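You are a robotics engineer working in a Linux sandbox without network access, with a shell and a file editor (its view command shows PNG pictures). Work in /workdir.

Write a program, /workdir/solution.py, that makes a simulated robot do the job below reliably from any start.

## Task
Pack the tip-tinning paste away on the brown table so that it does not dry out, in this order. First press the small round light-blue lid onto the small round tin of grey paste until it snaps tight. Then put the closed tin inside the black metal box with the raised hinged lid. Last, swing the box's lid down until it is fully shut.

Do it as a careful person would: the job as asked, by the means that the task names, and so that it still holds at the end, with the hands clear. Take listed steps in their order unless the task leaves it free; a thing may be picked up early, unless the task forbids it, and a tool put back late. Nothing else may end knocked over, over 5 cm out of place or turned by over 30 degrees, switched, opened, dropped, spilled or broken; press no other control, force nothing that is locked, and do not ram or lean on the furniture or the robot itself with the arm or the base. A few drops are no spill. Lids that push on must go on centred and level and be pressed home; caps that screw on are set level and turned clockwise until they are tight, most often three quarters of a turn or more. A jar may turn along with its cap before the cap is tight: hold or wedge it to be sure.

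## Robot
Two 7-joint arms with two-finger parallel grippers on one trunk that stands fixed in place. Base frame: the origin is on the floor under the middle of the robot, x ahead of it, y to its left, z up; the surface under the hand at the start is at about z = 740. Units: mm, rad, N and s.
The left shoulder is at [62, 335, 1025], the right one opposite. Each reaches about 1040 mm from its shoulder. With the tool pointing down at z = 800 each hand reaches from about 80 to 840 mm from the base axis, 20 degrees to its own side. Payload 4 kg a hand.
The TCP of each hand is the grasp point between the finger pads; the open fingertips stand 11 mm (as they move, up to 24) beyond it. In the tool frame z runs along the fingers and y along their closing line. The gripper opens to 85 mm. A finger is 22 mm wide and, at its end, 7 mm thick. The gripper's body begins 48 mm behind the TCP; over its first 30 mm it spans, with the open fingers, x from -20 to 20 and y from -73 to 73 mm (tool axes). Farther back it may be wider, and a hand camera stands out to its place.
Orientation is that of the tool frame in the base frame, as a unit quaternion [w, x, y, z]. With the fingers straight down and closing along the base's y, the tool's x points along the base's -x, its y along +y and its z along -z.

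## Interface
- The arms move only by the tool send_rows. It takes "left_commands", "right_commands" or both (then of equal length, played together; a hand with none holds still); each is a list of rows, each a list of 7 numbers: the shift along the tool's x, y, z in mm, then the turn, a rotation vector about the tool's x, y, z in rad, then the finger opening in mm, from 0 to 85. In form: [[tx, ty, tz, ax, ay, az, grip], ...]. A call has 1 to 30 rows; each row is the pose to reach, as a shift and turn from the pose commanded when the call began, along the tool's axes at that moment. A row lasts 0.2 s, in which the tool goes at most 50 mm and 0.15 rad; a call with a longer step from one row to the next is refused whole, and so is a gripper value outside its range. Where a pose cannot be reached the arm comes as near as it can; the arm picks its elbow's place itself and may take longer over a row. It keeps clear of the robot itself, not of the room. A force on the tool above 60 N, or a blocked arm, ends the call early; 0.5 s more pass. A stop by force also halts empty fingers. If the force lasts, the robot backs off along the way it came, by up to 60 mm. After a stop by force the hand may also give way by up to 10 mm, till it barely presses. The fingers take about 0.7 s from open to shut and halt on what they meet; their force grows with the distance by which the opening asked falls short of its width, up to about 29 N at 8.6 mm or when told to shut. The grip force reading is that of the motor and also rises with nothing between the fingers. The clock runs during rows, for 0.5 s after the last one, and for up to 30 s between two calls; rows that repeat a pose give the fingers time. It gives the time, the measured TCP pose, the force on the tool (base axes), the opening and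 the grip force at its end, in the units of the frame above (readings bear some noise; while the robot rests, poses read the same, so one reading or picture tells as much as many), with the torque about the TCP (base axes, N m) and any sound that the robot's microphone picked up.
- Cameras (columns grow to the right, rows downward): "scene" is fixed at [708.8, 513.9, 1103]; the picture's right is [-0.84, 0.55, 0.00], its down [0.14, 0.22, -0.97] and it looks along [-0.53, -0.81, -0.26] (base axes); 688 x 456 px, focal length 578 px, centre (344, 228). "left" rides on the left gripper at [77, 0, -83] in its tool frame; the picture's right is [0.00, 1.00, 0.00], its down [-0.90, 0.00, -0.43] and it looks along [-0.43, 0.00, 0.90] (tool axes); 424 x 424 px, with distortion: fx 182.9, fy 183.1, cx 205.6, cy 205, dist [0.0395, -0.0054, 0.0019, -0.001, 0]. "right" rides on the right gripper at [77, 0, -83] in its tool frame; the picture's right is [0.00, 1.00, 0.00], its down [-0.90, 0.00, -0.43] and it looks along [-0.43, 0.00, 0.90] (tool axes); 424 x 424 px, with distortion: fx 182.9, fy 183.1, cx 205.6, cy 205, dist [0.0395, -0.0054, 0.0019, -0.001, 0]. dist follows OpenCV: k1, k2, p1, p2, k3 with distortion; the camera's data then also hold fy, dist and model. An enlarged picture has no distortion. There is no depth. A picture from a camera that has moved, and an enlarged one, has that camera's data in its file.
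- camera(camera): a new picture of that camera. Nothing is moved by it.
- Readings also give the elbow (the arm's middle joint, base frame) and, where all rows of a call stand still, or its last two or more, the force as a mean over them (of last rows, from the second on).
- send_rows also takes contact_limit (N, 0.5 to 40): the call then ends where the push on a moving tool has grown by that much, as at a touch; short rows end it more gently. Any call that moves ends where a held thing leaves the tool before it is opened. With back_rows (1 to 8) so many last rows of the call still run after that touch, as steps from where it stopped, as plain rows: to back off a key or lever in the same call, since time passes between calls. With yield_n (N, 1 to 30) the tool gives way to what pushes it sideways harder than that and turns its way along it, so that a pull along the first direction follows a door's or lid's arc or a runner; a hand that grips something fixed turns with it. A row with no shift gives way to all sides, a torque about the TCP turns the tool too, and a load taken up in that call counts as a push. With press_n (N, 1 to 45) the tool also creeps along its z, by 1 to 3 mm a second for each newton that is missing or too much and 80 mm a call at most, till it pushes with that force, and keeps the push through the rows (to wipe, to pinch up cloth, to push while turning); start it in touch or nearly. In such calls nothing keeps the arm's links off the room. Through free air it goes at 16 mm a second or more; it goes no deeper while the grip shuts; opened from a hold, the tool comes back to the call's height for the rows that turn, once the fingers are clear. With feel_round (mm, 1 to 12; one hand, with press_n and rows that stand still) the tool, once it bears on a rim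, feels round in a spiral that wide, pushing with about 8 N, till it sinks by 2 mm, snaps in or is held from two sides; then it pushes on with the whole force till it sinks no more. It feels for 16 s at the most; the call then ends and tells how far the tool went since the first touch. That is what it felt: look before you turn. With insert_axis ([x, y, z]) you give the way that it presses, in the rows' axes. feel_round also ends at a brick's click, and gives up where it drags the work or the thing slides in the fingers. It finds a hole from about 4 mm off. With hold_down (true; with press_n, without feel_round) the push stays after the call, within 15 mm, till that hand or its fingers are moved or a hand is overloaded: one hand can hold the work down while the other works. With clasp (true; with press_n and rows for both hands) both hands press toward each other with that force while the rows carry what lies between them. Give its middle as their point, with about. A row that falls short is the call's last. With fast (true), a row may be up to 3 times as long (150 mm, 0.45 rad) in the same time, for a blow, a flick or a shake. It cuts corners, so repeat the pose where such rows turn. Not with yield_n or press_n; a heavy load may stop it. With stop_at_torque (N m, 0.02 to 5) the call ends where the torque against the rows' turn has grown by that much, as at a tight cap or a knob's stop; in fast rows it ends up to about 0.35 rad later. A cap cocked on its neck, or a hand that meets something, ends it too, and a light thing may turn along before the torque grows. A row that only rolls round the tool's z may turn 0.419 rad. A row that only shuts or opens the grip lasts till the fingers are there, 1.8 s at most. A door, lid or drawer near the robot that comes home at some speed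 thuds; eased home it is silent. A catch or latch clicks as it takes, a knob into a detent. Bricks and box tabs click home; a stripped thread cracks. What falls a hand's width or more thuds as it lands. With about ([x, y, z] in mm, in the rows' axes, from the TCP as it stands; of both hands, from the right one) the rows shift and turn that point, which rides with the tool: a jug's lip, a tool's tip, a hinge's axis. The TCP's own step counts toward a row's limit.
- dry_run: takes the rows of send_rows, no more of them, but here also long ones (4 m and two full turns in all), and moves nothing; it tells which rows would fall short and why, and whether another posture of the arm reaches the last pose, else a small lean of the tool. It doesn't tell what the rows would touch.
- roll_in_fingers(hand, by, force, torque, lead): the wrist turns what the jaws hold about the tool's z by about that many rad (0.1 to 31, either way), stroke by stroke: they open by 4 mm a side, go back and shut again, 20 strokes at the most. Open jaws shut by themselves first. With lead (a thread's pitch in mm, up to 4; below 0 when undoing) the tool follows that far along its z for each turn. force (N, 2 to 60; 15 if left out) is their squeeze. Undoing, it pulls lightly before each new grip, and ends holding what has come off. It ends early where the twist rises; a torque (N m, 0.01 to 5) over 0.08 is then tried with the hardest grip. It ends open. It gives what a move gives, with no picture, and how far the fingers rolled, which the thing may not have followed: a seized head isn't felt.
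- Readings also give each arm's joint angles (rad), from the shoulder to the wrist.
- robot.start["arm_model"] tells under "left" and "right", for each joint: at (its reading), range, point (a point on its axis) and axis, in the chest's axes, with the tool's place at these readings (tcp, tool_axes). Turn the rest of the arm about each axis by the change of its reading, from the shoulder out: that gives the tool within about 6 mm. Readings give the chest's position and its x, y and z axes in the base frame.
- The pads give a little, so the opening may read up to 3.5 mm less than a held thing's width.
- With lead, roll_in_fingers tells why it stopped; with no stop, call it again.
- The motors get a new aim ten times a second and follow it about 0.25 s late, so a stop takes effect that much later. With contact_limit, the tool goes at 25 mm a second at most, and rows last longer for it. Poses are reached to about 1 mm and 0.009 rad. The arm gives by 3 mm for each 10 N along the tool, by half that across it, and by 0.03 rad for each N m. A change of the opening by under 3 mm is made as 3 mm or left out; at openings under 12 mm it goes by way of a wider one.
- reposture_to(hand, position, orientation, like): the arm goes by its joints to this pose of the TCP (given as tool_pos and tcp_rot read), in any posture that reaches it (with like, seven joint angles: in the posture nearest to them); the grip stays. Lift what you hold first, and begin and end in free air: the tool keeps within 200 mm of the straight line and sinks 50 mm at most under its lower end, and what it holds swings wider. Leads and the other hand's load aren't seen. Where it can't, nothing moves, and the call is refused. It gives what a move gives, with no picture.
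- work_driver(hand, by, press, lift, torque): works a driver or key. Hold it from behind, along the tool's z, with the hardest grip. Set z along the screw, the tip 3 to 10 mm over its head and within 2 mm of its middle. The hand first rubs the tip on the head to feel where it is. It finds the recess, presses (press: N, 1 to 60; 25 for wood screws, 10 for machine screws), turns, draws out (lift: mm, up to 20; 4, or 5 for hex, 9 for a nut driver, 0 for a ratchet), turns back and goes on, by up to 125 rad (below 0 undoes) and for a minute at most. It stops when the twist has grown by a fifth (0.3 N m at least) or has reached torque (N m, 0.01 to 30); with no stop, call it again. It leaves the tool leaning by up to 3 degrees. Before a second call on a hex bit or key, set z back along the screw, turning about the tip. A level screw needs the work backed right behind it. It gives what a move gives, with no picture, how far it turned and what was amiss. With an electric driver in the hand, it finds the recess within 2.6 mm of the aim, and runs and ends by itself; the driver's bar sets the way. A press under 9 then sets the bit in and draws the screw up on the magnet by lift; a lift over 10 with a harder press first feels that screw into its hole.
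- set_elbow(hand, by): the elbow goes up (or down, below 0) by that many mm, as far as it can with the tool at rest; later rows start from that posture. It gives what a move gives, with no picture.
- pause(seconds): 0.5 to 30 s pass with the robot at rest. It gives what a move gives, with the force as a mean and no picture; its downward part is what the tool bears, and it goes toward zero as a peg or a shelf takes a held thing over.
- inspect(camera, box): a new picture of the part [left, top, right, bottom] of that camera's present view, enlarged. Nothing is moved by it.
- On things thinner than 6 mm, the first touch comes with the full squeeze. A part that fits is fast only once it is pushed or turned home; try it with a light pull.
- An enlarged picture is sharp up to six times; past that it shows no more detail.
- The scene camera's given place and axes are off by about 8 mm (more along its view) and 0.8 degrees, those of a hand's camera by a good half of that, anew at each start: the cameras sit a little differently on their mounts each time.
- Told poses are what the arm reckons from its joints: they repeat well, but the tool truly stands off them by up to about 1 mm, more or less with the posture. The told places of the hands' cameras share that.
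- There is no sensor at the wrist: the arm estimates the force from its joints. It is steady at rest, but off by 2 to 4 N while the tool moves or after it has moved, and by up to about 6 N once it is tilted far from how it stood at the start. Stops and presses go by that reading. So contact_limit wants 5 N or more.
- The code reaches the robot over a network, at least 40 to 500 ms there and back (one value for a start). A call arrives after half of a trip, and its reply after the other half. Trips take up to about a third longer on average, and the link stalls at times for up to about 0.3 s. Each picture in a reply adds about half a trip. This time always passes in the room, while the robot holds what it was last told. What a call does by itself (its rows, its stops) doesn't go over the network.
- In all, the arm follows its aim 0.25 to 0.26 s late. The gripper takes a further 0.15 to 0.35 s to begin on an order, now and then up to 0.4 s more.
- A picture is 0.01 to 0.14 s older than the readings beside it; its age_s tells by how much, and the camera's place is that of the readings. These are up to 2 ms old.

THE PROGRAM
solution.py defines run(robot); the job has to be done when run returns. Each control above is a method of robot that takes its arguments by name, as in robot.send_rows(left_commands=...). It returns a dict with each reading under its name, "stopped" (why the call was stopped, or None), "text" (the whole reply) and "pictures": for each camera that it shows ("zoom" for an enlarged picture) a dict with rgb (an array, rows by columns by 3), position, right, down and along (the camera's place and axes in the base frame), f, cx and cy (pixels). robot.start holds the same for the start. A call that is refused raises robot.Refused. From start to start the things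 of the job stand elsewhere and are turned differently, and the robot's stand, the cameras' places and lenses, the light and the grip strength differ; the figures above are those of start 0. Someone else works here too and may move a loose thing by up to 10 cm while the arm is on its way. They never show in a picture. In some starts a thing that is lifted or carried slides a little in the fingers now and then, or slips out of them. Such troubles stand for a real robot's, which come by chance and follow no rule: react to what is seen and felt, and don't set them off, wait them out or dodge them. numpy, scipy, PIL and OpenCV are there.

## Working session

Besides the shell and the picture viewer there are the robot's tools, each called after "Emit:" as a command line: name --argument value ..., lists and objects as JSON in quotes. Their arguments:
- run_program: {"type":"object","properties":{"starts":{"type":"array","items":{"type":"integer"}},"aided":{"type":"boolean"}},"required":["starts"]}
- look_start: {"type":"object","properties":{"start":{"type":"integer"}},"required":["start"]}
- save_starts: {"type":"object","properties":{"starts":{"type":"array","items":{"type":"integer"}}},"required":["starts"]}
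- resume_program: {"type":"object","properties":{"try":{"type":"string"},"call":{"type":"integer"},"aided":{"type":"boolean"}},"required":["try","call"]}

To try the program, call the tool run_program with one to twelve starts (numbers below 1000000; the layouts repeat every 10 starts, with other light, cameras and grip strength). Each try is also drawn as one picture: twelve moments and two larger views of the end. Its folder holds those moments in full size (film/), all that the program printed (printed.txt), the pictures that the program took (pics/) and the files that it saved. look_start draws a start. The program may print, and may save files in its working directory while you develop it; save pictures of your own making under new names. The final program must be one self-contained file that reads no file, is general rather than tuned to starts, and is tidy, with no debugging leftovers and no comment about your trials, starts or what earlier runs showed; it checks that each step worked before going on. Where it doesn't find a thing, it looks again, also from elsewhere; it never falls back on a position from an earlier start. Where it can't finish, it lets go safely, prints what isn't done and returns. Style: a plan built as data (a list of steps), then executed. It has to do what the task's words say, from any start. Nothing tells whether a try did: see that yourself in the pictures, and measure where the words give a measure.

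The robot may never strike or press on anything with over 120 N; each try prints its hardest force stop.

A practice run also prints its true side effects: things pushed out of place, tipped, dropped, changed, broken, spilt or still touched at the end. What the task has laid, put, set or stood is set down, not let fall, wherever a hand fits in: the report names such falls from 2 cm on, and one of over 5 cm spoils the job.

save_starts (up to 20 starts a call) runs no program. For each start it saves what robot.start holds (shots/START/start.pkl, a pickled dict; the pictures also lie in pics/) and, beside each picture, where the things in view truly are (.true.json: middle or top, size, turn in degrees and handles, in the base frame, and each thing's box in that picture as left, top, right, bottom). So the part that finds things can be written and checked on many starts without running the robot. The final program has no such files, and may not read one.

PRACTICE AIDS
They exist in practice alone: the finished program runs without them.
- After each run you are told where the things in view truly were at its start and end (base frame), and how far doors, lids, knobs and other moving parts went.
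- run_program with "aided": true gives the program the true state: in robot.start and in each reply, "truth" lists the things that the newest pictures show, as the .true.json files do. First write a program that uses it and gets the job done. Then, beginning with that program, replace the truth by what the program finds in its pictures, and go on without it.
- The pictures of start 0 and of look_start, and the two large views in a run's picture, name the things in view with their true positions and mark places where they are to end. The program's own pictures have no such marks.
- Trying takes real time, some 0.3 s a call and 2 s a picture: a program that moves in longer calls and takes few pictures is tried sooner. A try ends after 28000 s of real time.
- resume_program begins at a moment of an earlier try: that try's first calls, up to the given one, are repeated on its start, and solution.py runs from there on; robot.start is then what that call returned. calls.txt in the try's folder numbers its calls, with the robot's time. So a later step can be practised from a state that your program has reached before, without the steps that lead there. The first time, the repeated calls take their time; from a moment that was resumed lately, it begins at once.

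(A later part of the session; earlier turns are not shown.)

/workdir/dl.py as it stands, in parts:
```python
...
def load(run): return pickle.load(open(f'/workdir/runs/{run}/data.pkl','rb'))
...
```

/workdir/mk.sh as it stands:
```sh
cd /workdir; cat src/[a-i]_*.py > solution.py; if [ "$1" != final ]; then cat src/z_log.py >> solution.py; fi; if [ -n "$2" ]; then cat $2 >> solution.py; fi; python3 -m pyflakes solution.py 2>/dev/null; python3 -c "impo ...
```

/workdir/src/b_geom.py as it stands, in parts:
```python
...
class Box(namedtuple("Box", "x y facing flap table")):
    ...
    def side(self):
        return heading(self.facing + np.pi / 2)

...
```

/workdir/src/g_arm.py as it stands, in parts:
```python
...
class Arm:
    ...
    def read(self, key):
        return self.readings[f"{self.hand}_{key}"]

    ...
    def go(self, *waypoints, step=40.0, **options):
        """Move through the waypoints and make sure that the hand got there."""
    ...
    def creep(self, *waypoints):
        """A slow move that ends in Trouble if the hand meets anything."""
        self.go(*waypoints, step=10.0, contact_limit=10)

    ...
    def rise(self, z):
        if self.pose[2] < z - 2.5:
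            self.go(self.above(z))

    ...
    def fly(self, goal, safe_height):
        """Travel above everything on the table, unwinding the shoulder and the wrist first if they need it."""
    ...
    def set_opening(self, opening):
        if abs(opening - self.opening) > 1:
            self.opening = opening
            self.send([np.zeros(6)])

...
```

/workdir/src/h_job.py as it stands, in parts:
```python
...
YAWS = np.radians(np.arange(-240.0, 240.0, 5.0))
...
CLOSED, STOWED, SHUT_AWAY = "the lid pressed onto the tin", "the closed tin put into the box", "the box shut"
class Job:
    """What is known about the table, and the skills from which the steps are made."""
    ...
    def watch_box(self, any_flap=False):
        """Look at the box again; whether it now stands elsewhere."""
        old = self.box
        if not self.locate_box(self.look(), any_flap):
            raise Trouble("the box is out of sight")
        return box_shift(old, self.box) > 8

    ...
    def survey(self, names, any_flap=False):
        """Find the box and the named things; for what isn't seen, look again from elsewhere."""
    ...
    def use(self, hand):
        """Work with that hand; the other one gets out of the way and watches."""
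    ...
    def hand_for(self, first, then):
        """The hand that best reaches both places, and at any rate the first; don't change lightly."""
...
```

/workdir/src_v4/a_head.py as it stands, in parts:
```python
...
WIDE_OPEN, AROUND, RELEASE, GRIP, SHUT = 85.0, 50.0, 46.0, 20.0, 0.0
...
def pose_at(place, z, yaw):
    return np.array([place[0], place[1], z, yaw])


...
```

```bash
cd /workdir && cut -c1-260 runs/022_start123/log.txt | sed 's/ J=.*E=\[[^]]*\]//' ; grep UNTWIST runs/022*/log.txt | cut -c1-330
```

```text
== find_lid_and_tin
locate_box -> True Box(509.1,17.6,98.6,101.5) doubt 5.9 merits [1.23, 1.22, 1.21, 1.2, 0.24] 
identify -> (tin, S([414.63, 93.67, 750.46] r15.1 seen 1.00 tilt 0.0)) [414.0, 92.0, 748.0]
identify -> (lid, S([482.07, 145.13, 747.02] r13.5 seen 1.00 tilt 0.0)) [480.0, 142.0, 748.0]
== make_room_at_tin
== pick_up_lid
  r t=10.8 n=20  p=[393.3, -255.5, 1110.8] yaw=33 Fz=0.4 w=85.1 g=0.0  
  r t=15.4 n=19  p=[329.6, -420.6, 1100.3] yaw=-109 Fz=0.3 w=85.1 g=0.1  
choose [482.34, 145.75, 760.97, -2.27] lean 0.0 room 29.893
  l t=20.2 n=20  p=[394.9, 292.2, 1079.1] yaw=-32 Fz=-1.7 w=85.1 g=0.0  
  l t=24.8 n=19  p=[329.8, 299.5, 1099.8] yaw=109 Fz=-0.5 w=85.1 g=0.1  
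UNTWIST left [2.332, -0.728, 1.473, 1.578, 0.723, 1.628, 2.304] -> [0.119, -0.094, 0.016, 1.775, -0.003, 1.464, -1.998] [ 330.2         299.9        1099.6           1.89738387] 31.3 None t: 31.3
left_tool_pos: [330.2, 299.9, 1099.6]
left_tcp_rot: [0.0, 0.583, 0.813, -0.003]
left_ft_force: [1.0, -1.3, -1.6]
left_moment: [0.13, 0.08, 0.08]
left_gripper_width: 85.1
left_grasp_force: 0.1
left_joint angles: [0.119, -0.094, 0.016, 1.775, -0.003, 1.464, -1.998]
left_elbow: [20.9, 340.0, 14
  l t=36.2 n=20  p=[418.5, 211.7, 1003.3] yaw=-28 Fz=0.4 w=85.1 g=0.0  
  l t=39.8 n=14  p=[482.6, 146.3, 931.4] yaw=-130 Fz=0.0 w=85.1 g=0.0  
  l t=41.3 n=1  p=[482.6, 146.3, 932.6] yaw=-130 Fz=-0.6 w=50.4 g=0.1  
sight -> S([474.4, 142.63, 749.82] r13.5 seen 1.00 tilt 0.0) lid
  l t=44.0 n=7  p=[482.5, 146.4, 933.5] yaw=-78 Fz=-1.1 w=50.4 g=0.1  
sight -> S([480.62, 140.23, 749.73] r13.5 seen 1.00 tilt 0.0) lid
  l t=46.6 n=7  p=[483.0, 146.5, 933.4] yaw=-27 Fz=-0.7 w=50.4 g=0.1  
sight -> S([486.41, 143.33, 750.17] r13.5 seen 1.00 tilt 0.0) lid
check_mount -> [480.13, 147.79, 746.0] [-0.98, 4.65, 6.7, -0.0, -0.0, -0.0]
sight -> S([480.11, 147.78, 746.25] r13.5 seen 1.00 tilt 0.0) lid
locate_box -> True Box(513.5,18.8,98.6,101.0) doubt 2.0 merits [0.84, 0.84, 0.83, 0.83, 0.83] 
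choose [480.11, 147.78, 760.97, -2.36] lean 0.0 room 29.916
  l t=53.3 n=15  p=[480.3, 148.3, 931.7] yaw=-135 Fz=0.1 w=50.4 g=0.0  
  l t=59.2 n=13 {'contact_limit': 10} p=[480.4, 148.4, 805.1] yaw=-135 Fz=1.1 w=50.4 g=0.1  
locate_box -> True Box(518.2,18.9,98.3,102.6) doubt 2.0 merits [0.52, 0.5, 0.5, 0.45, 0.45] 
sight -> S([480.83, 148.13, 746.46] r13.5 seen 1.00 tilt 0.0) lid
choose [480.83, 148.13, 760.97, -2.36] lean 0.0 room 30.709
  l t=63.7 n=5 {'contact_limit': 10} p=[481.0, 148.1, 775.1] yaw=-135 Fz=0.7 w=50.4 g=0.1  
  l t=66.7 n=15 {'contact_limit': 6} p=[481.1, 148.2, 761.6] yaw=-135 Fz=1.7 w=50.4 g=0.7  touch
  l t=67.9 n=1  p=[481.2, 148.5, 765.7] yaw=-135 Fz=-0.8 w=50.4 g=0.1  
sight -> S([481.23, 148.17, 746.37] r13.5 seen 1.00 tilt 0.0) lid
  l t=69.9 n=1  p=[481.2, 148.3, 766.3] yaw=-135 Fz=0.5 w=34.0 g=23.2  
watch_hold -> ([-0.14, -0.77, 20.24], 0.009) hang 25.7
== bring_lid_to_tin
choose [398.65, 128.45, 787.93, -1.13] lean 0.0 room 32.336
  l t=72.2 n=5  p=[457.0, 142.4, 788.5] yaw=-114 Fz=-0.4 w=34.0 g=22.8  
watch_hold -> ([0.51, -1.03, 19.9], 0.007) hang 25.7
locate_box -> True Box(520.9,17.4,98.8,101.5) doubt 2.0 merits [0.62, 0.62, 0.58, 0.58, 0.53] 
  l t=76.2 n=4  p=[423.2, 134.2, 788.1] yaw=-86 Fz=-0.6 w=34.0 g=22.9  
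watch_hold -> ([0.05, -0.7, 19.87], 0.007) hang 25.7
locate_box -> True Box(521.1,21.9,98.9,100.8) doubt 2.0 merits [0.69, 0.69, 0.68, 0.67, 0.65] 
  l t=80.3 n=4  p=[398.9, 128.0, 788.1] yaw=-65 Fz=-0.2 w=34.0 g=22.9  
watch_hold -> ([0.25, -0.44, 19.85], 0.006) hang 25.7
locate_box -> True Box(521.2,22.8,99.0,101.4) doubt 2.0 merits [0.64, 0.64, 0.63, 0.61, 0.59] 
sight -> S([413.97, 96.29, 750.43] r15.1 seen 1.00 tilt 0.0) tin
== seat_lid
watch_hold -> ([0.24, -0.45, 19.95], 0.006) hang 25.7
sight -> S([413.96, 96.28, 750.47] r15.1 seen 1.00 tilt 0.0) tin
  l t=85.5 n=3  p=[413.1, 96.7, 788.2] yaw=-65 Fz=-0.6 w=34.0 g=22.9  
  l t=86.6 n=1 {'contact_limit': 10} p=[413.0, 96.9, 779.5] yaw=-65 Fz=1.4 w=34.0 g=22.6  
  l t=89.0 n=10 {'contact_limit': 6} p=[413.4, 96.6, 774.5] yaw=-65 Fz=1.7 w=34.0 g=23.0  touch
== snap_lid
  l t=91.1 n=6 {'press_n': 12} p=[413.8, 96.4, 774.2] yaw=-65 Fz=11.9 w=34.0 g=23.4  
  l t=93.2 n=6 {'press_n': 17} p=[414.0, 96.7, 774.1] yaw=-65 Fz=18.3 w=34.0 g=22.7  
  l t=95.1 n=6 {'press_n': 22} p=[414.3, 96.5, 774.0] yaw=-65 Fz=20.5 w=34.0 g=23.4  
  l t=97.1 n=6 {'press_n': 28} p=[414.4, 96.3, 773.1] yaw=-65 Fz=26.9 w=34.0 g=22.8 snap 
  l t=99.1 n=6 {'press_n': 4} p=[414.3, 96.5, 773.2] yaw=-65 Fz=4.2 w=34.0 g=22.9 snap 
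  l t=100.5 n=1  p=[412.7, 97.0, 771.7] yaw=-65 Fz=0.8 w=46.1 g=0.0 snap 
  l t=101.9 n=3  p=[411.5, 97.4, 804.8] yaw=-65 Fz=-2.1 w=46.1 g=0.1 snap 
== level_lid
sight -> S([413.81, 96.43, 753.1] r13.5 seen 1.00 tilt 0.0) lid
  l t=104.1 n=4  p=[411.1, 97.8, 932.1] yaw=-65 Fz=-1.1 w=46.1 g=0.0 snap 
== find_closed_tin
locate_box -> True Box(516.9,22.2,98.5,102.3) doubt 2.0 merits [0.79, 0.79, 0.79, 0.79, 0.74] 
identify -> (lid, S([413.51, 95.54, 752.95] r13.5 seen 1.00 tilt 0.0)) [414.0, 96.0, 748.63]
== pick_up_tin
choose [516.9, 22.25, 768.37, 1.13] lean 0.0 room 8.896
choose [413.55, 95.44, 761.6, -0.44] lean 0.0 room 32.748
  l t=109.0 n=7  p=[413.6, 94.4, 932.6] yaw=-25 Fz=-1.2 w=46.1 g=0.1 snap 
  l t=110.2 n=1  p=[413.5, 95.2, 931.7] yaw=-25 Fz=0.3 w=50.0 g=0.1 snap 
sight -> S([413.2, 95.64, 753.05] r13.5 seen 1.00 tilt 0.0) lid
locate_box -> True Box(515.8,22.9,98.2,102.2) doubt 1.9 merits [0.85, 0.85, 0.85, 0.85, 0.83] 
choose [413.2, 95.64, 761.6, -0.44] lean 0.0 room 32.382
  l t=113.6 n=1  p=[413.5, 95.2, 931.7] yaw=-25 Fz=0.1 w=50.0 g=0.0 snap 
  l t=119.5 n=13 {'contact_limit': 10} p=[413.5, 95.5, 805.3] yaw=-25 Fz=1.5 w=50.0 g=0.1 snap 
locate_box -> True Box(427.4,-0.2,118.7,103.1) doubt 2.0 merits [0.62, 0.62, 0.62, -0.02, -0.97] 
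sight -> S([413.36, 96.61, 753.37] r13.5 seen 1.00 tilt 0.0) lid
choose [413.36, 96.61, 761.6, -0.44] lean 0.0 room -1.914
  l t=124.1 n=5 {'contact_limit': 10} p=[413.5, 96.6, 775.2] yaw=-25 Fz=1.1 w=50.0 g=0.1 snap 
  l t=126.8 n=14 {'contact_limit': 6} p=[413.7, 96.5, 761.9] yaw=-25 Fz=1.0 w=50.0 g=0.1 snap touch
  l t=127.8 n=1  p=[412.9, 96.2, 766.2] yaw=-25 Fz=-0.5 w=50.0 g=0.1 snap 
sight -> S([413.52, 97.19, 753.24] r13.5 seen 1.00 tilt 0.0) lid
  l t=129.6 n=1  p=[413.0, 97.2, 765.9] yaw=-25 Fz=-0.3 w=35.3 g=22.4  
watch_hold -> ([0.51, -0.75, 12.67], 0.008) hang 25.0
== set_tin_into_box
choose [427.4, -0.19, 768.67, 1.48] lean 0.0 room 8.986
  l t=132.1 n=6  p=[414.4, 84.4, 814.2] yaw=-10 Fz=-0.1 w=35.3 g=22.4  
watch_hold -> ([0.9, -0.57, 12.88], 0.011) hang 25.0
locate_box -> True Box(426.4,-1.0,118.8,102.9) doubt 2.0 merits [0.64, 0.63, 0.63, 0.13, -0.12] 
  l t=136.3 n=4  p=[418.2, 58.4, 813.9] yaw=19 Fz=-1.4 w=35.3 g=22.4  
watch_hold -> ([0.5, -0.7, 12.87], 0.010) hang 25.0
locate_box -> True Box(424.4,-2.3,118.7,102.7) doubt 2.0 merits [0.6, 0.6, 0.58, 0.29, -0.03] 
  l t=140.4 n=4  p=[422.5, 32.6, 813.5] yaw=48 Fz=-0.6 w=35.3 g=22.8  
watch_hold -> ([-0.32, -0.51, 12.3], 0.009) hang 25.0
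locate_box -> True Box(425.9,-0.9,117.7,103.0) doubt 2.0 merits [0.57, 0.57, 0.56, 0.55, -0.53] 
  l t=144.5 n=4  p=[426.7, 6.7, 814.0] yaw=78 Fz=-0.6 w=35.3 g=22.7  
watch_hold -> ([0.21, -1.2, 12.72], 0.005) hang 25.0
locate_box -> True Box(427.8,-1.2,117.4,102.7) doubt 1.8 merits [0.77, 0.76, 0.76, 0.76, -0.41] 
  l t=147.9 n=1  p=[427.3, 0.1, 813.2] yaw=85 Fz=0.1 w=35.3 g=22.3  
watch_hold -> ([0.05, -0.78, 11.89], 0.009) hang 25.0
locate_box -> True Box(427.9,-1.0,117.5,102.8) doubt 1.8 merits [0.74, 0.73, 0.72, 0.72, -0.47] 
  l t=152.7 n=4 {'contact_limit': 10} p=[427.0, 0.6, 780.8] yaw=85 Fz=1.2 w=35.3 g=22.7  
  l t=155.2 n=11 {'contact_limit': 6} p=[427.0, 0.6, 769.9] yaw=85 Fz=2.0 w=35.3 g=22.8  touch
  l t=156.4 n=1  p=[427.0, 0.5, 769.9] yaw=85 Fz=1.4 w=46.4 g=0.0  
  l t=158.2 n=5  p=[427.1, -0.0, 933.4] yaw=85 Fz=-1.0 w=46.4 g=0.0  
== check_tin_in_box
choose [407.94, -75.34, 932.93, 1.31] lean 0.0 room inf
  l t=159.8 n=3  p=[408.1, -75.6, 932.9] yaw=75 Fz=-0.1 w=46.4 g=0.1  
locate_box -> True Box(428.3,0.9,117.9,101.9) doubt 1.8 merits [0.83, 0.77, 0.77, 0.75, 0.75] 
== swing_flap
locate_box -> True Box(426.7,4.1,117.9,-12.5) doubt 2.0 merits [0.95, 0.95, 0.91, 0.87, 0.85] 
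  l t=167.3 n=1  p=[408.1, -75.5, 932.9] yaw=75 Fz=-0.3 w=0.0 g=18.8  
choose [472.38, -82.13, 888.85, -1.05] lean 0.0 room inf
  l t=172.2 n=20  p=[473.5, -82.0, 932.7] yaw=-60 Fz=-0.1 w=0.0 g=19.1  
  l t=173.2 n=1  p=[473.3, -82.0, 932.7] yaw=-60 Fz=-0.1 w=0.0 g=18.8  
locate_box -> True Box(428.8,4.8,117.9,-17.0) doubt 2.0 merits [0.57, 0.54, 0.52, 0.52, -0.34] 
  l t=177.7 n=5 {'contact_limit': 10} p=[472.5, -82.4, 887.8] yaw=-60 Fz=2.3 w=0.0 g=18.7  
locate_box -> True Box(428.7,5.3,118.1,-20.7) doubt 2.0 merits [0.77, 0.77, 0.77, 0.77, 0.73] 
  l t=184.4 n=20  p=[416.4, 23.6, 825.3] yaw=-60 Fz=1.2 w=0.0 g=19.0  
  l t=185.6 n=1  p=[415.9, 23.7, 821.3] yaw=-60 Fz=1.0 w=0.0 g=18.1  
== latch_flap
locate_box -> True Box(428.9,2.2,117.9,4.2) doubt 1.8 merits [1.01, 0.99, 0.99, 0.97, 0.97] 
  l t=189.4 n=1 {'contact_limit': 10} p=[414.5, 29.0, 821.2] yaw=-60 Fz=-0.2 w=0.0 g=18.7  
  l t=191.5 n=8 {'contact_limit': 6} p=[414.7, 28.9, 813.6] yaw=-60 Fz=2.3 w=0.0 g=13.2  touch
  l t=193.5 n=6 {'press_n': 6} p=[414.7, 28.9, 813.1] yaw=-60 Fz=5.7 w=0.0 g=13.0  
  l t=195.5 n=6 {'press_n': 9} p=[414.7, 28.6, 812.5] yaw=-60 Fz=8.6 w=0.0 g=13.1  
  l t=197.5 n=6 {'press_n': 13} p=[414.7, 28.7, 810.7] yaw=-60 Fz=11.9 w=0.0 g=12.6  
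  l t=199.5 n=6 {'press_n': 18} p=[414.6, 28.7, 809.4] yaw=-60 Fz=17.7 w=0.0 g=13.1 click 
  l t=201.5 n=6 {'press_n': 4} p=[414.7, 28.7, 809.6] yaw=-60 Fz=4.0 w=0.0 g=13.4 click 
  l t=203.3 n=4  p=[414.7, 28.9, 933.1] yaw=-60 Fz=-1.8 w=0.0 g=19.2 click 
runs/022_start123/log.txt:UNTWIST left [2.332, -0.728, 1.473, 1.578, 0.723, 1.628, 2.304] -> [0.119, -0.094, 0.016, 1.775, -0.003, 1.464, -1.998] [ 330.2         299.9        1099.6           1.89738387] 31.3 None t: 31.3
runs/022_start200/log.txt:UNTWIST right [2.04, -0.651, 1.342, 1.632, 0.635, 1.656, 2.452] -> [-0.346, -0.061, -0.016, 1.745, -0.002, 1.463, -1.569] [ 330.5        -420.2        1099.9          -1.89737471] 21.3 None t: 21.3
runs/022_start202/log.txt:UNTWIST right [1.929, -0.6, 1.285, 1.58, 0.581, 1.723, 2.539] -> [-0.291, -0.068, 0.031, 1.752, 0.003, 1.457, -1.578] [ 329.8        -420.         1099.9          -1.89900185] 17.5 None t: 17.5
runs/022_start234/log.txt:UNTWIST right [2.033, -0.658, 1.351, 1.67, 0.642, 1.623, 2.443] -> [-0.37, -0.065, -0.045, 1.747, 0.0, 1.459, -1.574] [ 330.1        -419.2        1100.3          -1.89900155] 22.1 None t: 22.1
```

View /workdir/runs/022_start123/film.png

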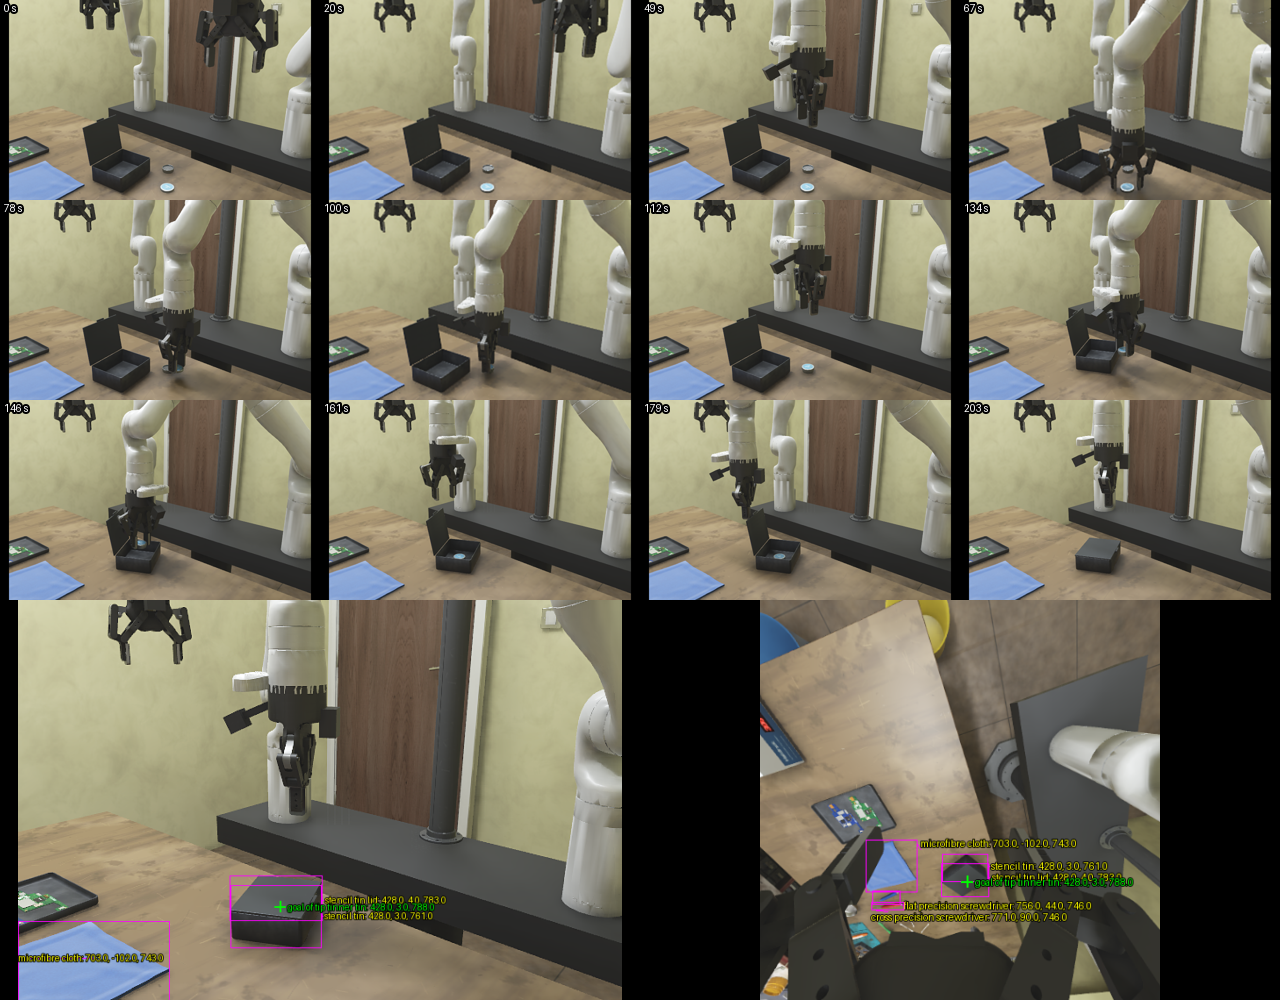

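```bash
cd /workdir && ls runs/022_start123 runs/022_start123/film; cat runs/022_start123/printed.txt; cat > bm.py <<'E'
import glob,re,numpy as np,sys
for d in sorted(glob.glob('runs/*')):
    try: L=open(d+'/log.txt').read().splitlines()
    except: continue
    prev=None; step=''; last=''
    for l in L:
        if l.startswith('=='): step=l
        if re.match(r'  [lr] t=',l): last=l
        m=re.search(r'locate_box -> True Box\(([^)]*)\)',l)
        if m:
            b=np.array(eval(m[1]))
            if prev is not None and np.hypot(*(b-prev)[:2])>20: print(d[5:],step,prev[:3],'->',b[:3],'d',np.hypot(*(b-prev)[:2]).round(),'|',re.sub(r' J=.*','',last)[:100])
            prev=b
E
python3 bm.py
```

```text
runs/022_start123:
calls.txt
film
film.png
log.txt
pics
printed.txt
solution.py

runs/022_start123/film:
00_0s.png
01_20s.png
02_49s.png
03_67s.png
04_78s.png
05_100s.png
06_112s.png
07_134s.png
08_146s.png
09_161s.png
10_179s.png
11_203s.png
done: the lid pressed onto the tin
done: the closed tin put into the box
done: the box shut
008_start21 == pick_up_lid [458.8 -26.5 139. ] -> [394.1   1.3 144.9] d 70.0 |   r t=36.8 n=13 {'contact_limit': 10} p=[479.3, 98.2, 804.9] yaw=90 F=[-0.7, 1.4, 1.3] w=50.3 g=0.1 
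010_start23 == pick_up_tin [515.5  24.3  98.1] -> [462.8  10.4 110.4] d 55.0 |   l t=144.9 n=13 {'contact_limit': 10} p=[413.8, 96.9, 804.6] yaw=-25 Fz=0.5 w=50.0 g=0.1  snap 
014_start113 == pick_up_tin [514.2  23.9  98.2] -> [522.  -49.6  99.9] d 74.0 |   l t=88.1 n=13 {'contact_limit': 10} p=[414.4, 97.3, 804.9] yaw=-30 Fz=0.5 w=50.2 g=0.1  snap 
018_start131 == pick_up_lid [457.4 -25.4 139.2] -> [453.9 -70.2 152. ] d 45.0 |   r t=41.7 n=13 {'contact_limit': 10} p=[479.3, 100.3, 804.1] yaw=90 Fz=-1.7 w=50.6 g=0.2
022_start123 == pick_up_tin [515.8  22.9  98.2] -> [ 4.274e+02 -2.000e-01  1.187e+02] d 91.0 |   l t=119.5 n=13 {'contact_limit': 10} p=[413.5, 95.5, 805.3] yaw=-25 Fz=1.5 w=50.0 g=0.1
```

```bash
cd /workdir && sed -n '60,100p' runs/022_start123/calls.txt | cut -c1-200; ls runs/022_start123/pics | head -150 | tr '\n' ' '
```

```text
60 99.1 s send_rows
61 100.5 s send_rows
62 101.9 s send_rows
63 102.2 s inspect
64 104.1 s send_rows
65 104.4 s camera
66 104.8 s camera
67 105.2 s camera
68 106.5 s inspect
69 109.0 s send_rows
70 110.2 s send_rows
71 110.5 s inspect
72 110.9 s camera
73 111.3 s camera
74 111.8 s camera
75 113.6 s send_rows
76 119.5 s send_rows
77 119.8 s camera
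78 120.2 s camera
79 120.6 s camera
80 121.8 s inspect
81 124.1 s send_rows
82 126.8 s send_rows
83 127.8 s send_rows
84 128.0 s inspect
85 129.6 s send_rows
86 129.9 s inspect
87 132.1 s send_rows
88 132.5 s inspect
89 133.0 s camera
90 133.4 s camera
91 133.9 s camera
92 136.3 s send_rows
93 136.6 s inspect
94 137.0 s camera
95 137.4 s camera
96 137.9 s camera
97 140.4 s send_rows
98 140.7 s inspect
99 141.1 s camera
100 141.6 s camera
000_left.json 000_left.png 000_right.json 000_right.png 000_scene.json 000_scene.png 001_left.json 001_left.png 002_right.json 002_right.png 003_scene.json 003_scene.png 004_zoom.json 004_zoom.png 005_zoom.json 005_zoom.png 018_zoom.json 018_zoom.png 020_zoom.json 020_zoom.png 023_zoom.json 023_zoom.png 024_zoom.json 024_zoom.png 025_left.json 025_left.png 026_right.json 026_right.png 027_scene.json 027_scene.png 031_left.json 031_left.png 032_right.json 032_right.png 033_scene.json 033_scene.png 034_zoom.json 034_zoom.png 039_zoom.json 039_zoom.png 041_zoom.json 041_zoom.png 044_zoom.json 044_zoom.png 045_left.json 045_left.png 046_right.json 046_right.png 047_scene.json 047_scene.png 049_zoom.json 049_zoom.png 050_left.json 050_left.png 051_right.json 051_right.png 052_scene.json 052_scene.png 054_zoom.json 054_zoom.png 055_left.json 055_left.png 056_right.json 056_right.png 057_scene.json 057_scene.png 058_zoom.json 058_zoom.png 059_zoom.json 059_zoom.png 060_zoom.json 060_zoom.png 074_zoom.json 074_zoom.png 076_left.json 076_left.png 077_right.json 077_right.png 078_scene.json 078_scene.png 079_zoom.json 079_zoom.png 082_zoom.json 082_zoom.png 083_left.json 083_left.png 085_right.json 085_right.png 086_scene.json 086_scene.png 090_left.json 090_left.png 091_right.json 091_right.png 092_scene.json 092_scene.png 093_zoom.json 093_zoom.png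 098_zoom.json 098_zoom.png 100_zoom.json 100_zoom.png 102_zoom.json 102_zoom.png 103_left.json 103_left.png 104_right.json 104_right.png 105_scene.json 105_scene.png 107_zoom.json 107_zoom.png 108_left.json 108_left.png 109_right.json 109_right.png 110_scene.json 110_scene.png 112_zoom.json 112_zoom.png 113_left.json 113_left.png 114_right.json 114_right.png 115_scene.json 115_scene.png 117_zoom.json 117_zoom.png 118_left.json 118_left.png 119_right.json 119_right.png 120_scene.json 120_scene.png 122_zoom.json 122_zoom.png 123_left.json 123_left.png 124_right.json 124_right.png 125_scene.json 125_scene.png 132_left.json 132_left.png 133_right.json 133_right.png 134_scene.json 134_scene.png 135_zoom.json 135_zoom.png 
```

```bash
cd /workdir && cat > solution.py <<'E'
def run(robot):
    print(robot.start["t"], robot.start["left_tool_pos"])
    robot.pause(seconds=1)
E
grep -n "88.1\|^.. 8[0-9]\.\|^.. 9[0-9]\." runs/014_start113/calls.txt | head -20
```

```text
66:66 80.0 s inspect
67:67 80.2 s camera
68:68 80.4 s camera
69:69 80.6 s camera
70:70 82.3 s send_rows
71:71 88.1 s send_rows
72:72 88.3 s camera
73:73 88.5 s camera
74:74 88.7 s camera
75:75 89.7 s inspect
76:76 91.8 s send_rows
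77:77 94.4 s send_rows
78:78 95.2 s send_rows
79:79 95.4 s inspect
80:80 96.9 s send_rows
81:81 97.0 s inspect
88:88 104.3 s inspect
```

Emit:
resume_program --try "022_start123" --call 77

```text
start 123: the program ran to its end; ended at 122 s after 1 calls; force stops 0; side effects: none; picture: runs/023_start123/film.png
truly, at the start (base frame, mm): tip tinner tin middle [413.0, 98.0, 745.0], turned -115.0 degrees; stencil tin middle [513.0, 25.0, 761.0], turned -172.0 degrees; stencil tin lid middle [521.0, -35.0, 831.0], turned to 100.0 degrees (shut 0.0, open 110.0); tip tinner lid middle [480.0, 150.0, 743.0], turned -90.0 degrees; cotton swab middle [688.0, 279.0, 742.0], turned -138.0 degrees; cotton swab middle [726.0, 218.0, 742.0], turned -96.0 degrees; higher capacity phone battery middle [638.0, 520.0, 742.0], turned -121.0 degrees; cotton swab middle [762.0, 250.0, 742.0], turned -66.0 degrees
truly, at the end (base frame, mm): tip tinner tin middle [414.0, 97.0, 745.0], turned -115.0 degrees; stencil tin middle [428.0, 3.0, 761.0], turned -152.0 degrees; stencil tin lid middle [456.0, -50.0, 831.0], turned to 100.3 degrees (shut 0.0, open 110.0); tip tinner lid middle [414.0, 97.0, 750.0], turned -20.0 degrees; flat precision screwdriver middle [756.0, 44.0, 746.0], turned 14.0 degrees; cross precision screwdriver middle [771.0, 90.0, 746.0], turned -6.0 degrees; microfibre cloth middle [703.0, -102.0, 743.0], its own corners [[605.0, -9.0, 743.0], [609.0, -195.0, 743.0], [795.0, -192.0, 743.0], [791.0, -7.0, 743.0]], 100% lying open; toothbrush middle [830.0, 250.0, 748.0], turned -82.0 degrees
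truly, parts that move: stencil tin lid turns from 0 (shut) to 110 (open) degrees: 100 at the start, 100 to 100.3 on the way, 100.3 at the end
119.8 [413.3, 95.3, 804.5]
```

```bash
cd /workdir && for d in 014_start113 010_start23 008_start21 022_start123; do tail -n 1 runs/$d/calls.txt; done; sed -n '100,146p' runs/022_start123/calls.txt | grep send_rows | tr '\n' ';'
```

```text
148 157.2 s inspect
138 229.4 s send_rows
184 159.8 s send_rows
146 203.3 s send_rows
102 144.5 s send_rows;107 147.9 s send_rows;112 152.7 s send_rows;113 155.2 s send_rows;114 156.4 s send_rows;115 158.2 s send_rows;116 159.8 s send_rows;124 167.3 s send_rows;125 172.2 s send_rows;126 173.2 s send_rows;130 177.7 s send_rows;134 184.4 s send_rows;135 185.6 s send_rows;139 189.4 s send_rows;140 191.5 s send_rows;141 193.5 s send_rows;142 195.5 s send_rows;143 197.5 s send_rows;144 199.5 s send_rows;145 201.5 s send_rows;146 203.3 s send_rows;
```

Emit:
resume_program --try "022_start123" --call 92

```text
start 123: the program ran to its end; ended at 138 s after 1 calls; force stops 0; side effects: paste tin/cap is still touched; picture: runs/024_start123/film.png
truly, at the start (base frame, mm): tip tinner tin middle [413.0, 98.0, 745.0], turned -115.0 degrees; stencil tin middle [513.0, 25.0, 761.0], turned -172.0 degrees; stencil tin lid middle [521.0, -35.0, 831.0], turned to 100.0 degrees (shut 0.0, open 110.0); tip tinner lid middle [480.0, 150.0, 743.0], turned -90.0 degrees; cotton swab middle [688.0, 279.0, 742.0], turned -138.0 degrees; cotton swab middle [726.0, 218.0, 742.0], turned -96.0 degrees; higher capacity phone battery middle [638.0, 520.0, 742.0], turned -121.0 degrees; cotton swab middle [762.0, 250.0, 742.0], turned -66.0 degrees
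truly, at the end (base frame, mm): tip tinner tin middle [419.0, 61.0, 793.0], turned -72.0 degrees; stencil tin middle [428.0, 3.0, 761.0], turned -152.0 degrees; stencil tin lid middle [456.0, -50.0, 831.0], turned to 100.3 degrees (shut 0.0, open 110.0); tip tinner lid middle [419.0, 61.0, 798.0], turned 24.0 degrees; flat precision screwdriver middle [756.0, 44.0, 746.0], turned 14.0 degrees; microfibre cloth middle [703.0, -102.0, 743.0], its own corners [[605.0, -9.0, 743.0], [609.0, -195.0, 743.0], [795.0, -192.0, 743.0], [791.0, -7.0, 743.0]], 100% lying open; cross precision screwdriver middle [771.0, 90.0, 746.0], turned -6.0 degrees; phone mainboard middle [635.0, -316.0, 746.0], turned -89.0 degrees
truly, parts that move: stencil tin lid turns from 0 (shut) to 110 (open) degrees: 100 at the start, 100 to 100.3 on the way, 100.3 at the end
136.3 [417.8, 58.5, 813.6]
```

Emit:
resume_program --try "014_start113" --call 148

```text
start 113: the program ran to its end; ended at 159 s after 1 calls; force stops 0; side effects: none; picture: runs/025_start113/film.png
truly, at the start (base frame, mm): tip tinner tin middle [413.0, 98.0, 745.0], turned -115.0 degrees; stencil tin middle [513.0, 25.0, 761.0], turned -172.0 degrees; stencil tin lid middle [521.0, -35.0, 831.0], turned to 100.0 degrees (shut 0.0, open 110.0); tip tinner lid middle [480.0, 150.0, 743.0], turned -90.0 degrees; cotton swab middle [688.0, 280.0, 742.0], turned -138.0 degrees; phone mainboard middle [635.0, -316.0, 746.0], turned -89.0 degrees; cotton swab middle [726.0, 218.0, 742.0], turned -96.0 degrees; board tray middle [665.0, -315.0, 747.0], turned -88.0 degrees
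truly, at the end (base frame, mm): tip tinner tin middle [504.0, 53.0, 748.0], turned 38.0 degrees; stencil tin middle [518.0, -51.0, 761.0], turned -171.0 degrees; stencil tin lid middle [528.0, -111.0, 831.0], turned to 100.3 degrees (shut 0.0, open 110.0); tip tinner lid middle [504.0, 53.0, 743.0], turned -33.0 degrees; phone mainboard middle [635.0, -316.0, 746.0], turned -89.0 degrees; microfibre cloth middle [703.0, -102.0, 743.0], its own corners [[605.0, -9.0, 743.0], [609.0, -195.0, 743.0], [795.0, -192.0, 743.0], [791.0, -6.0, 743.0]], 100% lying open; board tray middle [665.0, -315.0, 747.0], turned -88.0 degrees
truly, parts that move: stencil tin lid turns from 0 (shut) to 110 (open) degrees: 100 at the start, 100 to 100.3 on the way, 100.3 at the end
157.2 [330.6, 300.1, 1100.2]
```

Emit:
resume_program --try "010_start23" --call 138

```text
start 23: the program ran to its end; ended at 232 s after 1 calls; force stops 0; side effects: none; picture: runs/026_start23/film.png
truly, at the start (base frame, mm): tip tinner tin middle [413.0, 98.0, 745.0], turned -115.0 degrees; stencil tin middle [513.0, 25.0, 761.0], turned -172.0 degrees; stencil tin lid middle [521.0, -35.0, 831.0], turned to 100.0 degrees (shut 0.0, open 110.0); phone mainboard middle [635.0, -316.0, 746.0], turned -89.0 degrees; microfibre cloth middle [703.0, -102.0, 743.0], its own corners [[605.0, -9.0, 743.0], [609.0, -195.0, 743.0], [795.0, -192.0, 743.0], [791.0, -7.0, 743.0]], 100% lying open; board tray middle [665.0, -315.0, 747.0], turned -88.0 degrees; phone mainboard middle [700.0, -314.0, 746.0], turned -86.0 degrees; tip tinner lid middle [480.0, 150.0, 743.0], turned -90.0 degrees; flat precision screwdriver middle [756.0, 44.0, 746.0], turned 14.0 degrees; cross precision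 screwdriver middle [771.0, 90.0, 746.0], turned -6.0 degrees
truly, at the end (base frame, mm): tip tinner tin middle [463.0, 12.0, 749.0], turned -10.0 degrees; stencil tin middle [461.0, 10.0, 761.0], turned -160.0 degrees; stencil tin lid middle [461.0, 11.0, 783.0], turned to -0.0 degrees (shut 0.0, open 110.0); tip tinner lid middle [463.0, 12.0, 754.0], turned 68.0 degrees; flat precision screwdriver middle [756.0, 44.0, 746.0], turned 14.0 degrees; microfibre cloth middle [703.0, -102.0, 743.0], its own corners [[605.0, -9.0, 743.0], [609.0, -195.0, 743.0], [795.0, -192.0, 743.0], [791.0, -7.0, 743.0]], 100% lying open; cross precision screwdriver middle [771.0, 90.0, 746.0], turned -6.0 degrees; cotton swab middle [726.0, 218.0, 742.0], turned -96.0 degrees; phone mainboard middle [635.0, -316.0, 746.0], turned -89.0 degrees
truly, parts that move: stencil tin lid turns from 0 (shut) to 110 (open) degrees: 100 at the start, -0 to 100.1 on the way, -0 at the end
229.4 [451.2, 38.7, 930.9]
```

Emit:
resume_program --try "022_start123" --call 116

```text
start 123: the program ran to its end; ended at 162 s after 1 calls; force stops 0; side effects: none; picture: runs/027_start123/film.png
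truly, at the start (base frame, mm): tip tinner tin middle [413.0, 98.0, 745.0], turned -115.0 degrees; stencil tin middle [513.0, 25.0, 761.0], turned -172.0 degrees; stencil tin lid middle [521.0, -35.0, 831.0], turned to 100.0 degrees (shut 0.0, open 110.0); tip tinner lid middle [480.0, 150.0, 743.0], turned -90.0 degrees; cotton swab middle [688.0, 279.0, 742.0], turned -138.0 degrees; cotton swab middle [726.0, 218.0, 742.0], turned -96.0 degrees; higher capacity phone battery middle [638.0, 520.0, 742.0], turned -121.0 degrees; cotton swab middle [762.0, 250.0, 742.0], turned -66.0 degrees
truly, at the end (base frame, mm): tip tinner tin middle [427.0, 4.0, 749.0], turned -6.0 degrees; stencil tin middle [428.0, 3.0, 761.0], turned -152.0 degrees; stencil tin lid middle [456.0, -50.0, 831.0], turned to 100.4 degrees (shut 0.0, open 110.0); tip tinner lid middle [427.0, 4.0, 754.0], turned 89.0 degrees; microfibre cloth middle [703.0, -102.0, 743.0], its own corners [[605.0, -9.0, 743.0], [609.0, -195.0, 743.0], [795.0, -192.0, 743.0], [791.0, -7.0, 743.0]], 100% lying open; phone mainboard middle [635.0, -316.0, 746.0], turned -89.0 degrees; flat precision screwdriver middle [756.0, 44.0, 746.0], turned 14.0 degrees; board tray middle [665.0, -315.0, 747.0], turned -88.0 degrees; cross precision screwdriver middle [771.0, 90.0, 746.0], turned -6.0 degrees; phone mainboard middle [700.0, -314.0, 746.0], turned -86.0 degrees
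truly, parts that move: stencil tin lid turns from 0 (shut) to 110 (open) degrees: 100 at the start, 100 to 100.4 on the way, 100.4 at the end
159.7 [408.0, -75.3, 932.5]
```

Emit:
resume_program --try "008_start21" --call 184

```text
start 21: the program ran to its end; ended at 161 s after 1 calls; force stops 0; side effects: none; picture: runs/028_start21/film.png
truly, at the start (base frame, mm): tip tinner tin middle [413.0, -179.0, 745.0], turned 61.0 degrees; stencil tin middle [460.0, -21.0, 761.0], turned -132.0 degrees; stencil tin lid middle [505.0, -61.0, 831.0], turned to 100.0 degrees (shut 0.0, open 110.0); tip tinner lid middle [480.0, 100.0, 743.0], turned -90.0 degrees; phone mainboard middle [635.0, -366.0, 746.0], turned -89.0 degrees; board tray middle [665.0, -365.0, 747.0], turned -88.0 degrees; microfibre cloth middle [703.0, -152.0, 743.0], its own corners [[605.0, -59.0, 743.0], [609.0, -245.0, 743.0], [795.0, -242.0, 743.0], [791.0, -57.0, 743.0]], 100% lying open; phone mainboard middle [700.0, -364.0, 746.0], turned -86.0 degrees; cotton swab middle [688.0, 229.0, 742.0], turned -138.0 degrees; cotton swab middle [726.0, 168.0, 742.0], turned -96.0 degrees
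truly, at the end (base frame, mm): tip tinner tin middle [413.0, -179.0, 745.0], turned 61.0 degrees; stencil tin middle [398.0, 10.0, 761.0], turned -126.0 degrees; stencil tin lid middle [447.0, -26.0, 831.0], turned to 100.8 degrees (shut 0.0, open 110.0); tip tinner lid middle [480.0, 100.0, 743.0], turned -90.0 degrees; cotton swab middle [688.0, 229.0, 742.0], turned -138.0 degrees; cotton swab middle [726.0, 168.0, 742.0], turned -96.0 degrees; cross precision screwdriver middle [771.0, 40.0, 746.0], turned -6.0 degrees; flat precision screwdriver middle [756.0, -6.0, 746.0], turned 14.0 degrees; cotton swab middle [762.0, 200.0, 742.0], turned -66.0 degrees; microfibre cloth middle [703.0, -152.0, 743.0], its own corners [[605.0, -59.0, 743.0], [609.0, -245.0, 743.0], [795.0, -242.0, 743.0], [791.0, -57.0, 743.0]], 100% lying open; toothbrush middle [830.0, 200.0, 748.0], turned -82.0 degrees; mobile phone middle [760.0, 370.0, 746.0], turned -78.0 degrees; higher capacity phone battery middle [638.0, 470.0, 742.0], turned -121.0 degrees
truly, parts that move: stencil tin lid turns from 0 (shut) to 110 (open) degrees: 100 at the start, 100 to 100.8 on the way, 100.8 at the end
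159.8 [330.7, 299.8, 1100.4]
```

Emit:
resume_program --try "022_start123" --call 130

```text
start 123: the program ran to its end; ended at 179 s after 1 calls; force stops 0; side effects: none; picture: runs/029_start123/film.png
truly, at the start (base frame, mm): tip tinner tin middle [413.0, 98.0, 745.0], turned -115.0 degrees; stencil tin middle [513.0, 25.0, 761.0], turned -172.0 degrees; stencil tin lid middle [521.0, -35.0, 831.0], turned to 100.0 degrees (shut 0.0, open 110.0); tip tinner lid middle [480.0, 150.0, 743.0], turned -90.0 degrees; cotton swab middle [688.0, 279.0, 742.0], turned -138.0 degrees; cotton swab middle [726.0, 218.0, 742.0], turned -96.0 degrees; higher capacity phone battery middle [638.0, 520.0, 742.0], turned -121.0 degrees; cotton swab middle [762.0, 250.0, 742.0], turned -66.0 degrees
truly, at the end (base frame, mm): stencil tin middle [428.0, 3.0, 761.0], turned -152.0 degrees; stencil tin lid middle [456.0, -50.0, 831.0], turned to 100.4 degrees (shut 0.0, open 110.0); tip tinner lid middle [427.0, 4.0, 754.0], turned 89.0 degrees; microfibre cloth middle [703.0, -102.0, 743.0], its own corners [[605.0, -9.0, 743.0], [609.0, -195.0, 743.0], [795.0, -192.0, 743.0], [791.0, -7.0, 743.0]], 100% lying open; flat precision screwdriver middle [756.0, 44.0, 746.0], turned 14.0 degrees; phone mainboard middle [635.0, -316.0, 746.0], turned -89.0 degrees; board tray middle [665.0, -315.0, 747.0], turned -88.0 degrees; cross precision screwdriver middle [771.0, 90.0, 746.0], turned -6.0 degrees; phone mainboard middle [700.0, -314.0, 746.0], turned -86.0 degrees
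truly, parts that move: stencil tin lid turns from 0 (shut) to 110 (open) degrees: 100 at the start, 100 to 100.4 on the way, 100.4 at the end
177.1 [471.5, -82.1, 888.4]
```

Emit:
resume_program --try "022_start123" --call 135

```text
start 123: the program ran to its end; ended at 187 s after 1 calls; force stops 0; side effects: stencil tin was pushed out of place; picture: runs/030_start123/film.png
truly, at the start (base frame, mm): tip tinner tin middle [413.0, 98.0, 745.0], turned -115.0 degrees; stencil tin middle [513.0, 25.0, 761.0], turned -172.0 degrees; stencil tin lid middle [521.0, -35.0, 831.0], turned to 100.0 degrees (shut 0.0, open 110.0); tip tinner lid middle [480.0, 150.0, 743.0], turned -90.0 degrees; cotton swab middle [688.0, 279.0, 742.0], turned -138.0 degrees; cotton swab middle [726.0, 218.0, 742.0], turned -96.0 degrees; higher capacity phone battery middle [638.0, 520.0, 742.0], turned -121.0 degrees; cotton swab middle [762.0, 250.0, 742.0], turned -66.0 degrees
truly, at the end (base frame, mm): stencil tin middle [428.0, 3.0, 761.0], turned -152.0 degrees; stencil tin lid middle [428.0, 4.0, 788.0], turned to 5.6 degrees (shut 0.0, open 110.0); tip tinner lid middle [427.0, 4.0, 754.0], turned 89.0 degrees; microfibre cloth middle [703.0, -102.0, 743.0], its own corners [[605.0, -9.0, 743.0], [609.0, -195.0, 743.0], [795.0, -192.0, 743.0], [791.0, -7.0, 743.0]], 100% lying open; flat precision screwdriver middle [756.0, 44.0, 746.0], turned 14.0 degrees; cross precision screwdriver middle [771.0, 90.0, 746.0], turned -6.0 degrees; cotton swab middle [726.0, 218.0, 742.0], turned -96.0 degrees; cotton swab middle [688.0, 279.0, 742.0], turned -138.0 degrees; phone mainboard middle [635.0, -316.0, 746.0], turned -89.0 degrees; board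 tray middle [665.0, -315.0, 747.0], turned -88.0 degrees
truly, parts that move: stencil tin lid turns from 0 (shut) to 110 (open) degrees: 100 at the start, 5.6 to 100.4 on the way, 5.6 at the end
185.0 [416.1, 24.4, 821.4]
```

```bash
cd /workdir && cat > exp/resume_head.py <<'E'


class _Fresh:
    """Dev only: a robot whose start holds all readings and pictures, for resumed runs."""
    def __init__(self, robot):
        self._r = robot
        self.start = dict(robot.pause(seconds=0.5))
        self.start["pictures"] = {c: robot.camera(camera=c)["pictures"][c] for c in ("left", "right", "scene")}
    def __getattr__(self, k): return getattr(self._r, k)
E
cat > exp/only_flap.py <<'E'

def _first(job):
    job.survey(set(), any_flap=True)
    job.use(job.hand_for(job.box.middle, job.box.middle))
PLAN = [(SHUT_AWAY, [_first, swing_flap, latch_flap])]
_run = run
def run(robot): _run(_Fresh(robot))
E
cat exp/resume_head.py exp/only_flap.py > /tmp/p.py; sh mk.sh dev /tmp/p.py
```

```text
1518 solution.py
```

Emit:
resume_program --try "014_start113" --call 148

```text
start 113: the program ran to its end; ended at 205 s after 31 calls; force stops 0; side effects: none; picture: runs/031_start113/film.png
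truly, at the start (base frame, mm): tip tinner tin middle [413.0, 98.0, 745.0], turned -115.0 degrees; stencil tin middle [513.0, 25.0, 761.0], turned -172.0 degrees; stencil tin lid middle [521.0, -35.0, 831.0], turned to 100.0 degrees (shut 0.0, open 110.0); tip tinner lid middle [480.0, 150.0, 743.0], turned -90.0 degrees; cotton swab middle [688.0, 280.0, 742.0], turned -138.0 degrees; phone mainboard middle [635.0, -316.0, 746.0], turned -89.0 degrees; cotton swab middle [726.0, 218.0, 742.0], turned -96.0 degrees; board tray middle [665.0, -315.0, 747.0], turned -88.0 degrees
truly, at the end (base frame, mm): tip tinner tin middle [504.0, 53.0, 748.0], turned 38.0 degrees; stencil tin middle [518.0, -51.0, 761.0], turned -171.0 degrees; stencil tin lid middle [518.0, -51.0, 783.0], turned to -0.0 degrees (shut 0.0, open 110.0); tip tinner lid middle [504.0, 53.0, 743.0], turned -33.0 degrees; microfibre cloth middle [703.0, -102.0, 743.0], its own corners [[605.0, -9.0, 743.0], [609.0, -195.0, 743.0], [795.0, -192.0, 743.0], [791.0, -6.0, 743.0]], 100% lying open; flat precision screwdriver middle [756.0, 44.0, 746.0], turned 14.0 degrees; cross precision screwdriver middle [771.0, 90.0, 746.0], turned -6.0 degrees; cotton swab middle [726.0, 218.0, 742.0], turned -96.0 degrees; board tray middle [665.0, -315.0, 747.0], turned -88.0 degrees; cotton swab middle [688.0, 280.0, 742.0], turned -138.0 degrees; cotton swab middle [761.0, 250.0, 742.0], turned -66.0 degrees; steel parts dish middle [915.0, 45.0, 749.0], turned -90.0 degrees
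truly, parts that move: stencil tin lid turns from 0 (shut) to 110 (open) degrees: 100 at the start, -0 to 100.3 on the way, -0 at the end
done: the box shut
```

Emit:
resume_program --try "008_start21" --call 184

```text
start 21: the program ran to its end; ended at 201 s after 29 calls; force stops 0; side effects: none; picture: runs/032_start21/film.png
truly, at the start (base frame, mm): tip tinner tin middle [413.0, -179.0, 745.0], turned 61.0 degrees; stencil tin middle [460.0, -21.0, 761.0], turned -132.0 degrees; stencil tin lid middle [505.0, -61.0, 831.0], turned to 100.0 degrees (shut 0.0, open 110.0); tip tinner lid middle [480.0, 100.0, 743.0], turned -90.0 degrees; phone mainboard middle [635.0, -366.0, 746.0], turned -89.0 degrees; board tray middle [665.0, -365.0, 747.0], turned -88.0 degrees; microfibre cloth middle [703.0, -152.0, 743.0], its own corners [[605.0, -59.0, 743.0], [609.0, -245.0, 743.0], [795.0, -242.0, 743.0], [791.0, -57.0, 743.0]], 100% lying open; phone mainboard middle [700.0, -364.0, 746.0], turned -86.0 degrees; cotton swab middle [688.0, 229.0, 742.0], turned -138.0 degrees; cotton swab middle [726.0, 168.0, 742.0], turned -96.0 degrees
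truly, at the end (base frame, mm): tip tinner tin middle [413.0, -179.0, 745.0], turned 61.0 degrees; stencil tin middle [398.0, 10.0, 761.0], turned -126.0 degrees; stencil tin lid middle [397.0, 10.0, 783.0], turned to -0.0 degrees (shut 0.0, open 110.0); tip tinner lid middle [480.0, 100.0, 743.0], turned -90.0 degrees; flat precision screwdriver middle [756.0, -6.0, 746.0], turned 14.0 degrees; microfibre cloth middle [703.0, -152.0, 743.0], its own corners [[605.0, -59.0, 743.0], [609.0, -245.0, 743.0], [795.0, -242.0, 743.0], [791.0, -57.0, 743.0]], 100% lying open; cross precision screwdriver middle [771.0, 40.0, 746.0], turned -6.0 degrees; cotton swab middle [688.0, 229.0, 742.0], turned -138.0 degrees; cotton swab middle [726.0, 168.0, 742.0], turned -96.0 degrees
truly, parts that move: stencil tin lid turns from 0 (shut) to 110 (open) degrees: 100 at the start, -0 to 100.8 on the way, -0 at the end
done: the box shut
```

```bash
cd /workdir && cat > exp/push_box.py <<'E'

def run(robot):
    job = Job(robot)
    job.survey(set())
    box = job.box
    arm = job.use(job.hand_for(box.middle, box.middle))
    D = 46 + (int(abs(robot.start["left_tool_pos"][0]) * 10) % 1000) * 7919 % 45
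    arm.set_opening(SHUT)
    d = box.side * (-1 if box.side[0] > 0 else 1)
    yaw = YAWS[np.argmin(np.abs(np.sin((YAWS - box.facing) / 2)) + 0.05 * np.abs(YAWS))]
    a = box.middle - d * 85 - box.front * 5
    arm.fly(pose_at(a, job.hover, yaw), job.hover)
    job.watch_box(); box = job.box
    a = box.middle - d * 85 - box.front * 5
    arm.creep(pose_at(a, job.hover, yaw), pose_at(a, 740 + 24 + 12, yaw))
    b = box.middle - d * (60 + 9 - D) - box.front * 5
    arm.go(pose_at(b, 740 + 24 + 12, yaw), step=5)
    print("pushed", D, arm.read("ft_force"))
    arm.go(pose_at(b - d * 10, 740 + 24 + 12, yaw), step=5)
    arm.rise(job.hover)
E
sh mk.sh dev exp/push_box.py; python3 -c "
import pickle
for k in (203,213,223,233,3,13,200,210,220,230):
    s=pickle.load(open(f'shots/{k}/start.pkl','rb')); print(k,46 + (int(abs(s['left_tool_pos'][0]) * 10) % 1000) * 7919 % 45)"
```

```text
1522 solution.py
203 85
213 46
223 79
233 56
3 85
13 75
200 60
210 79
220 69
230 48
```

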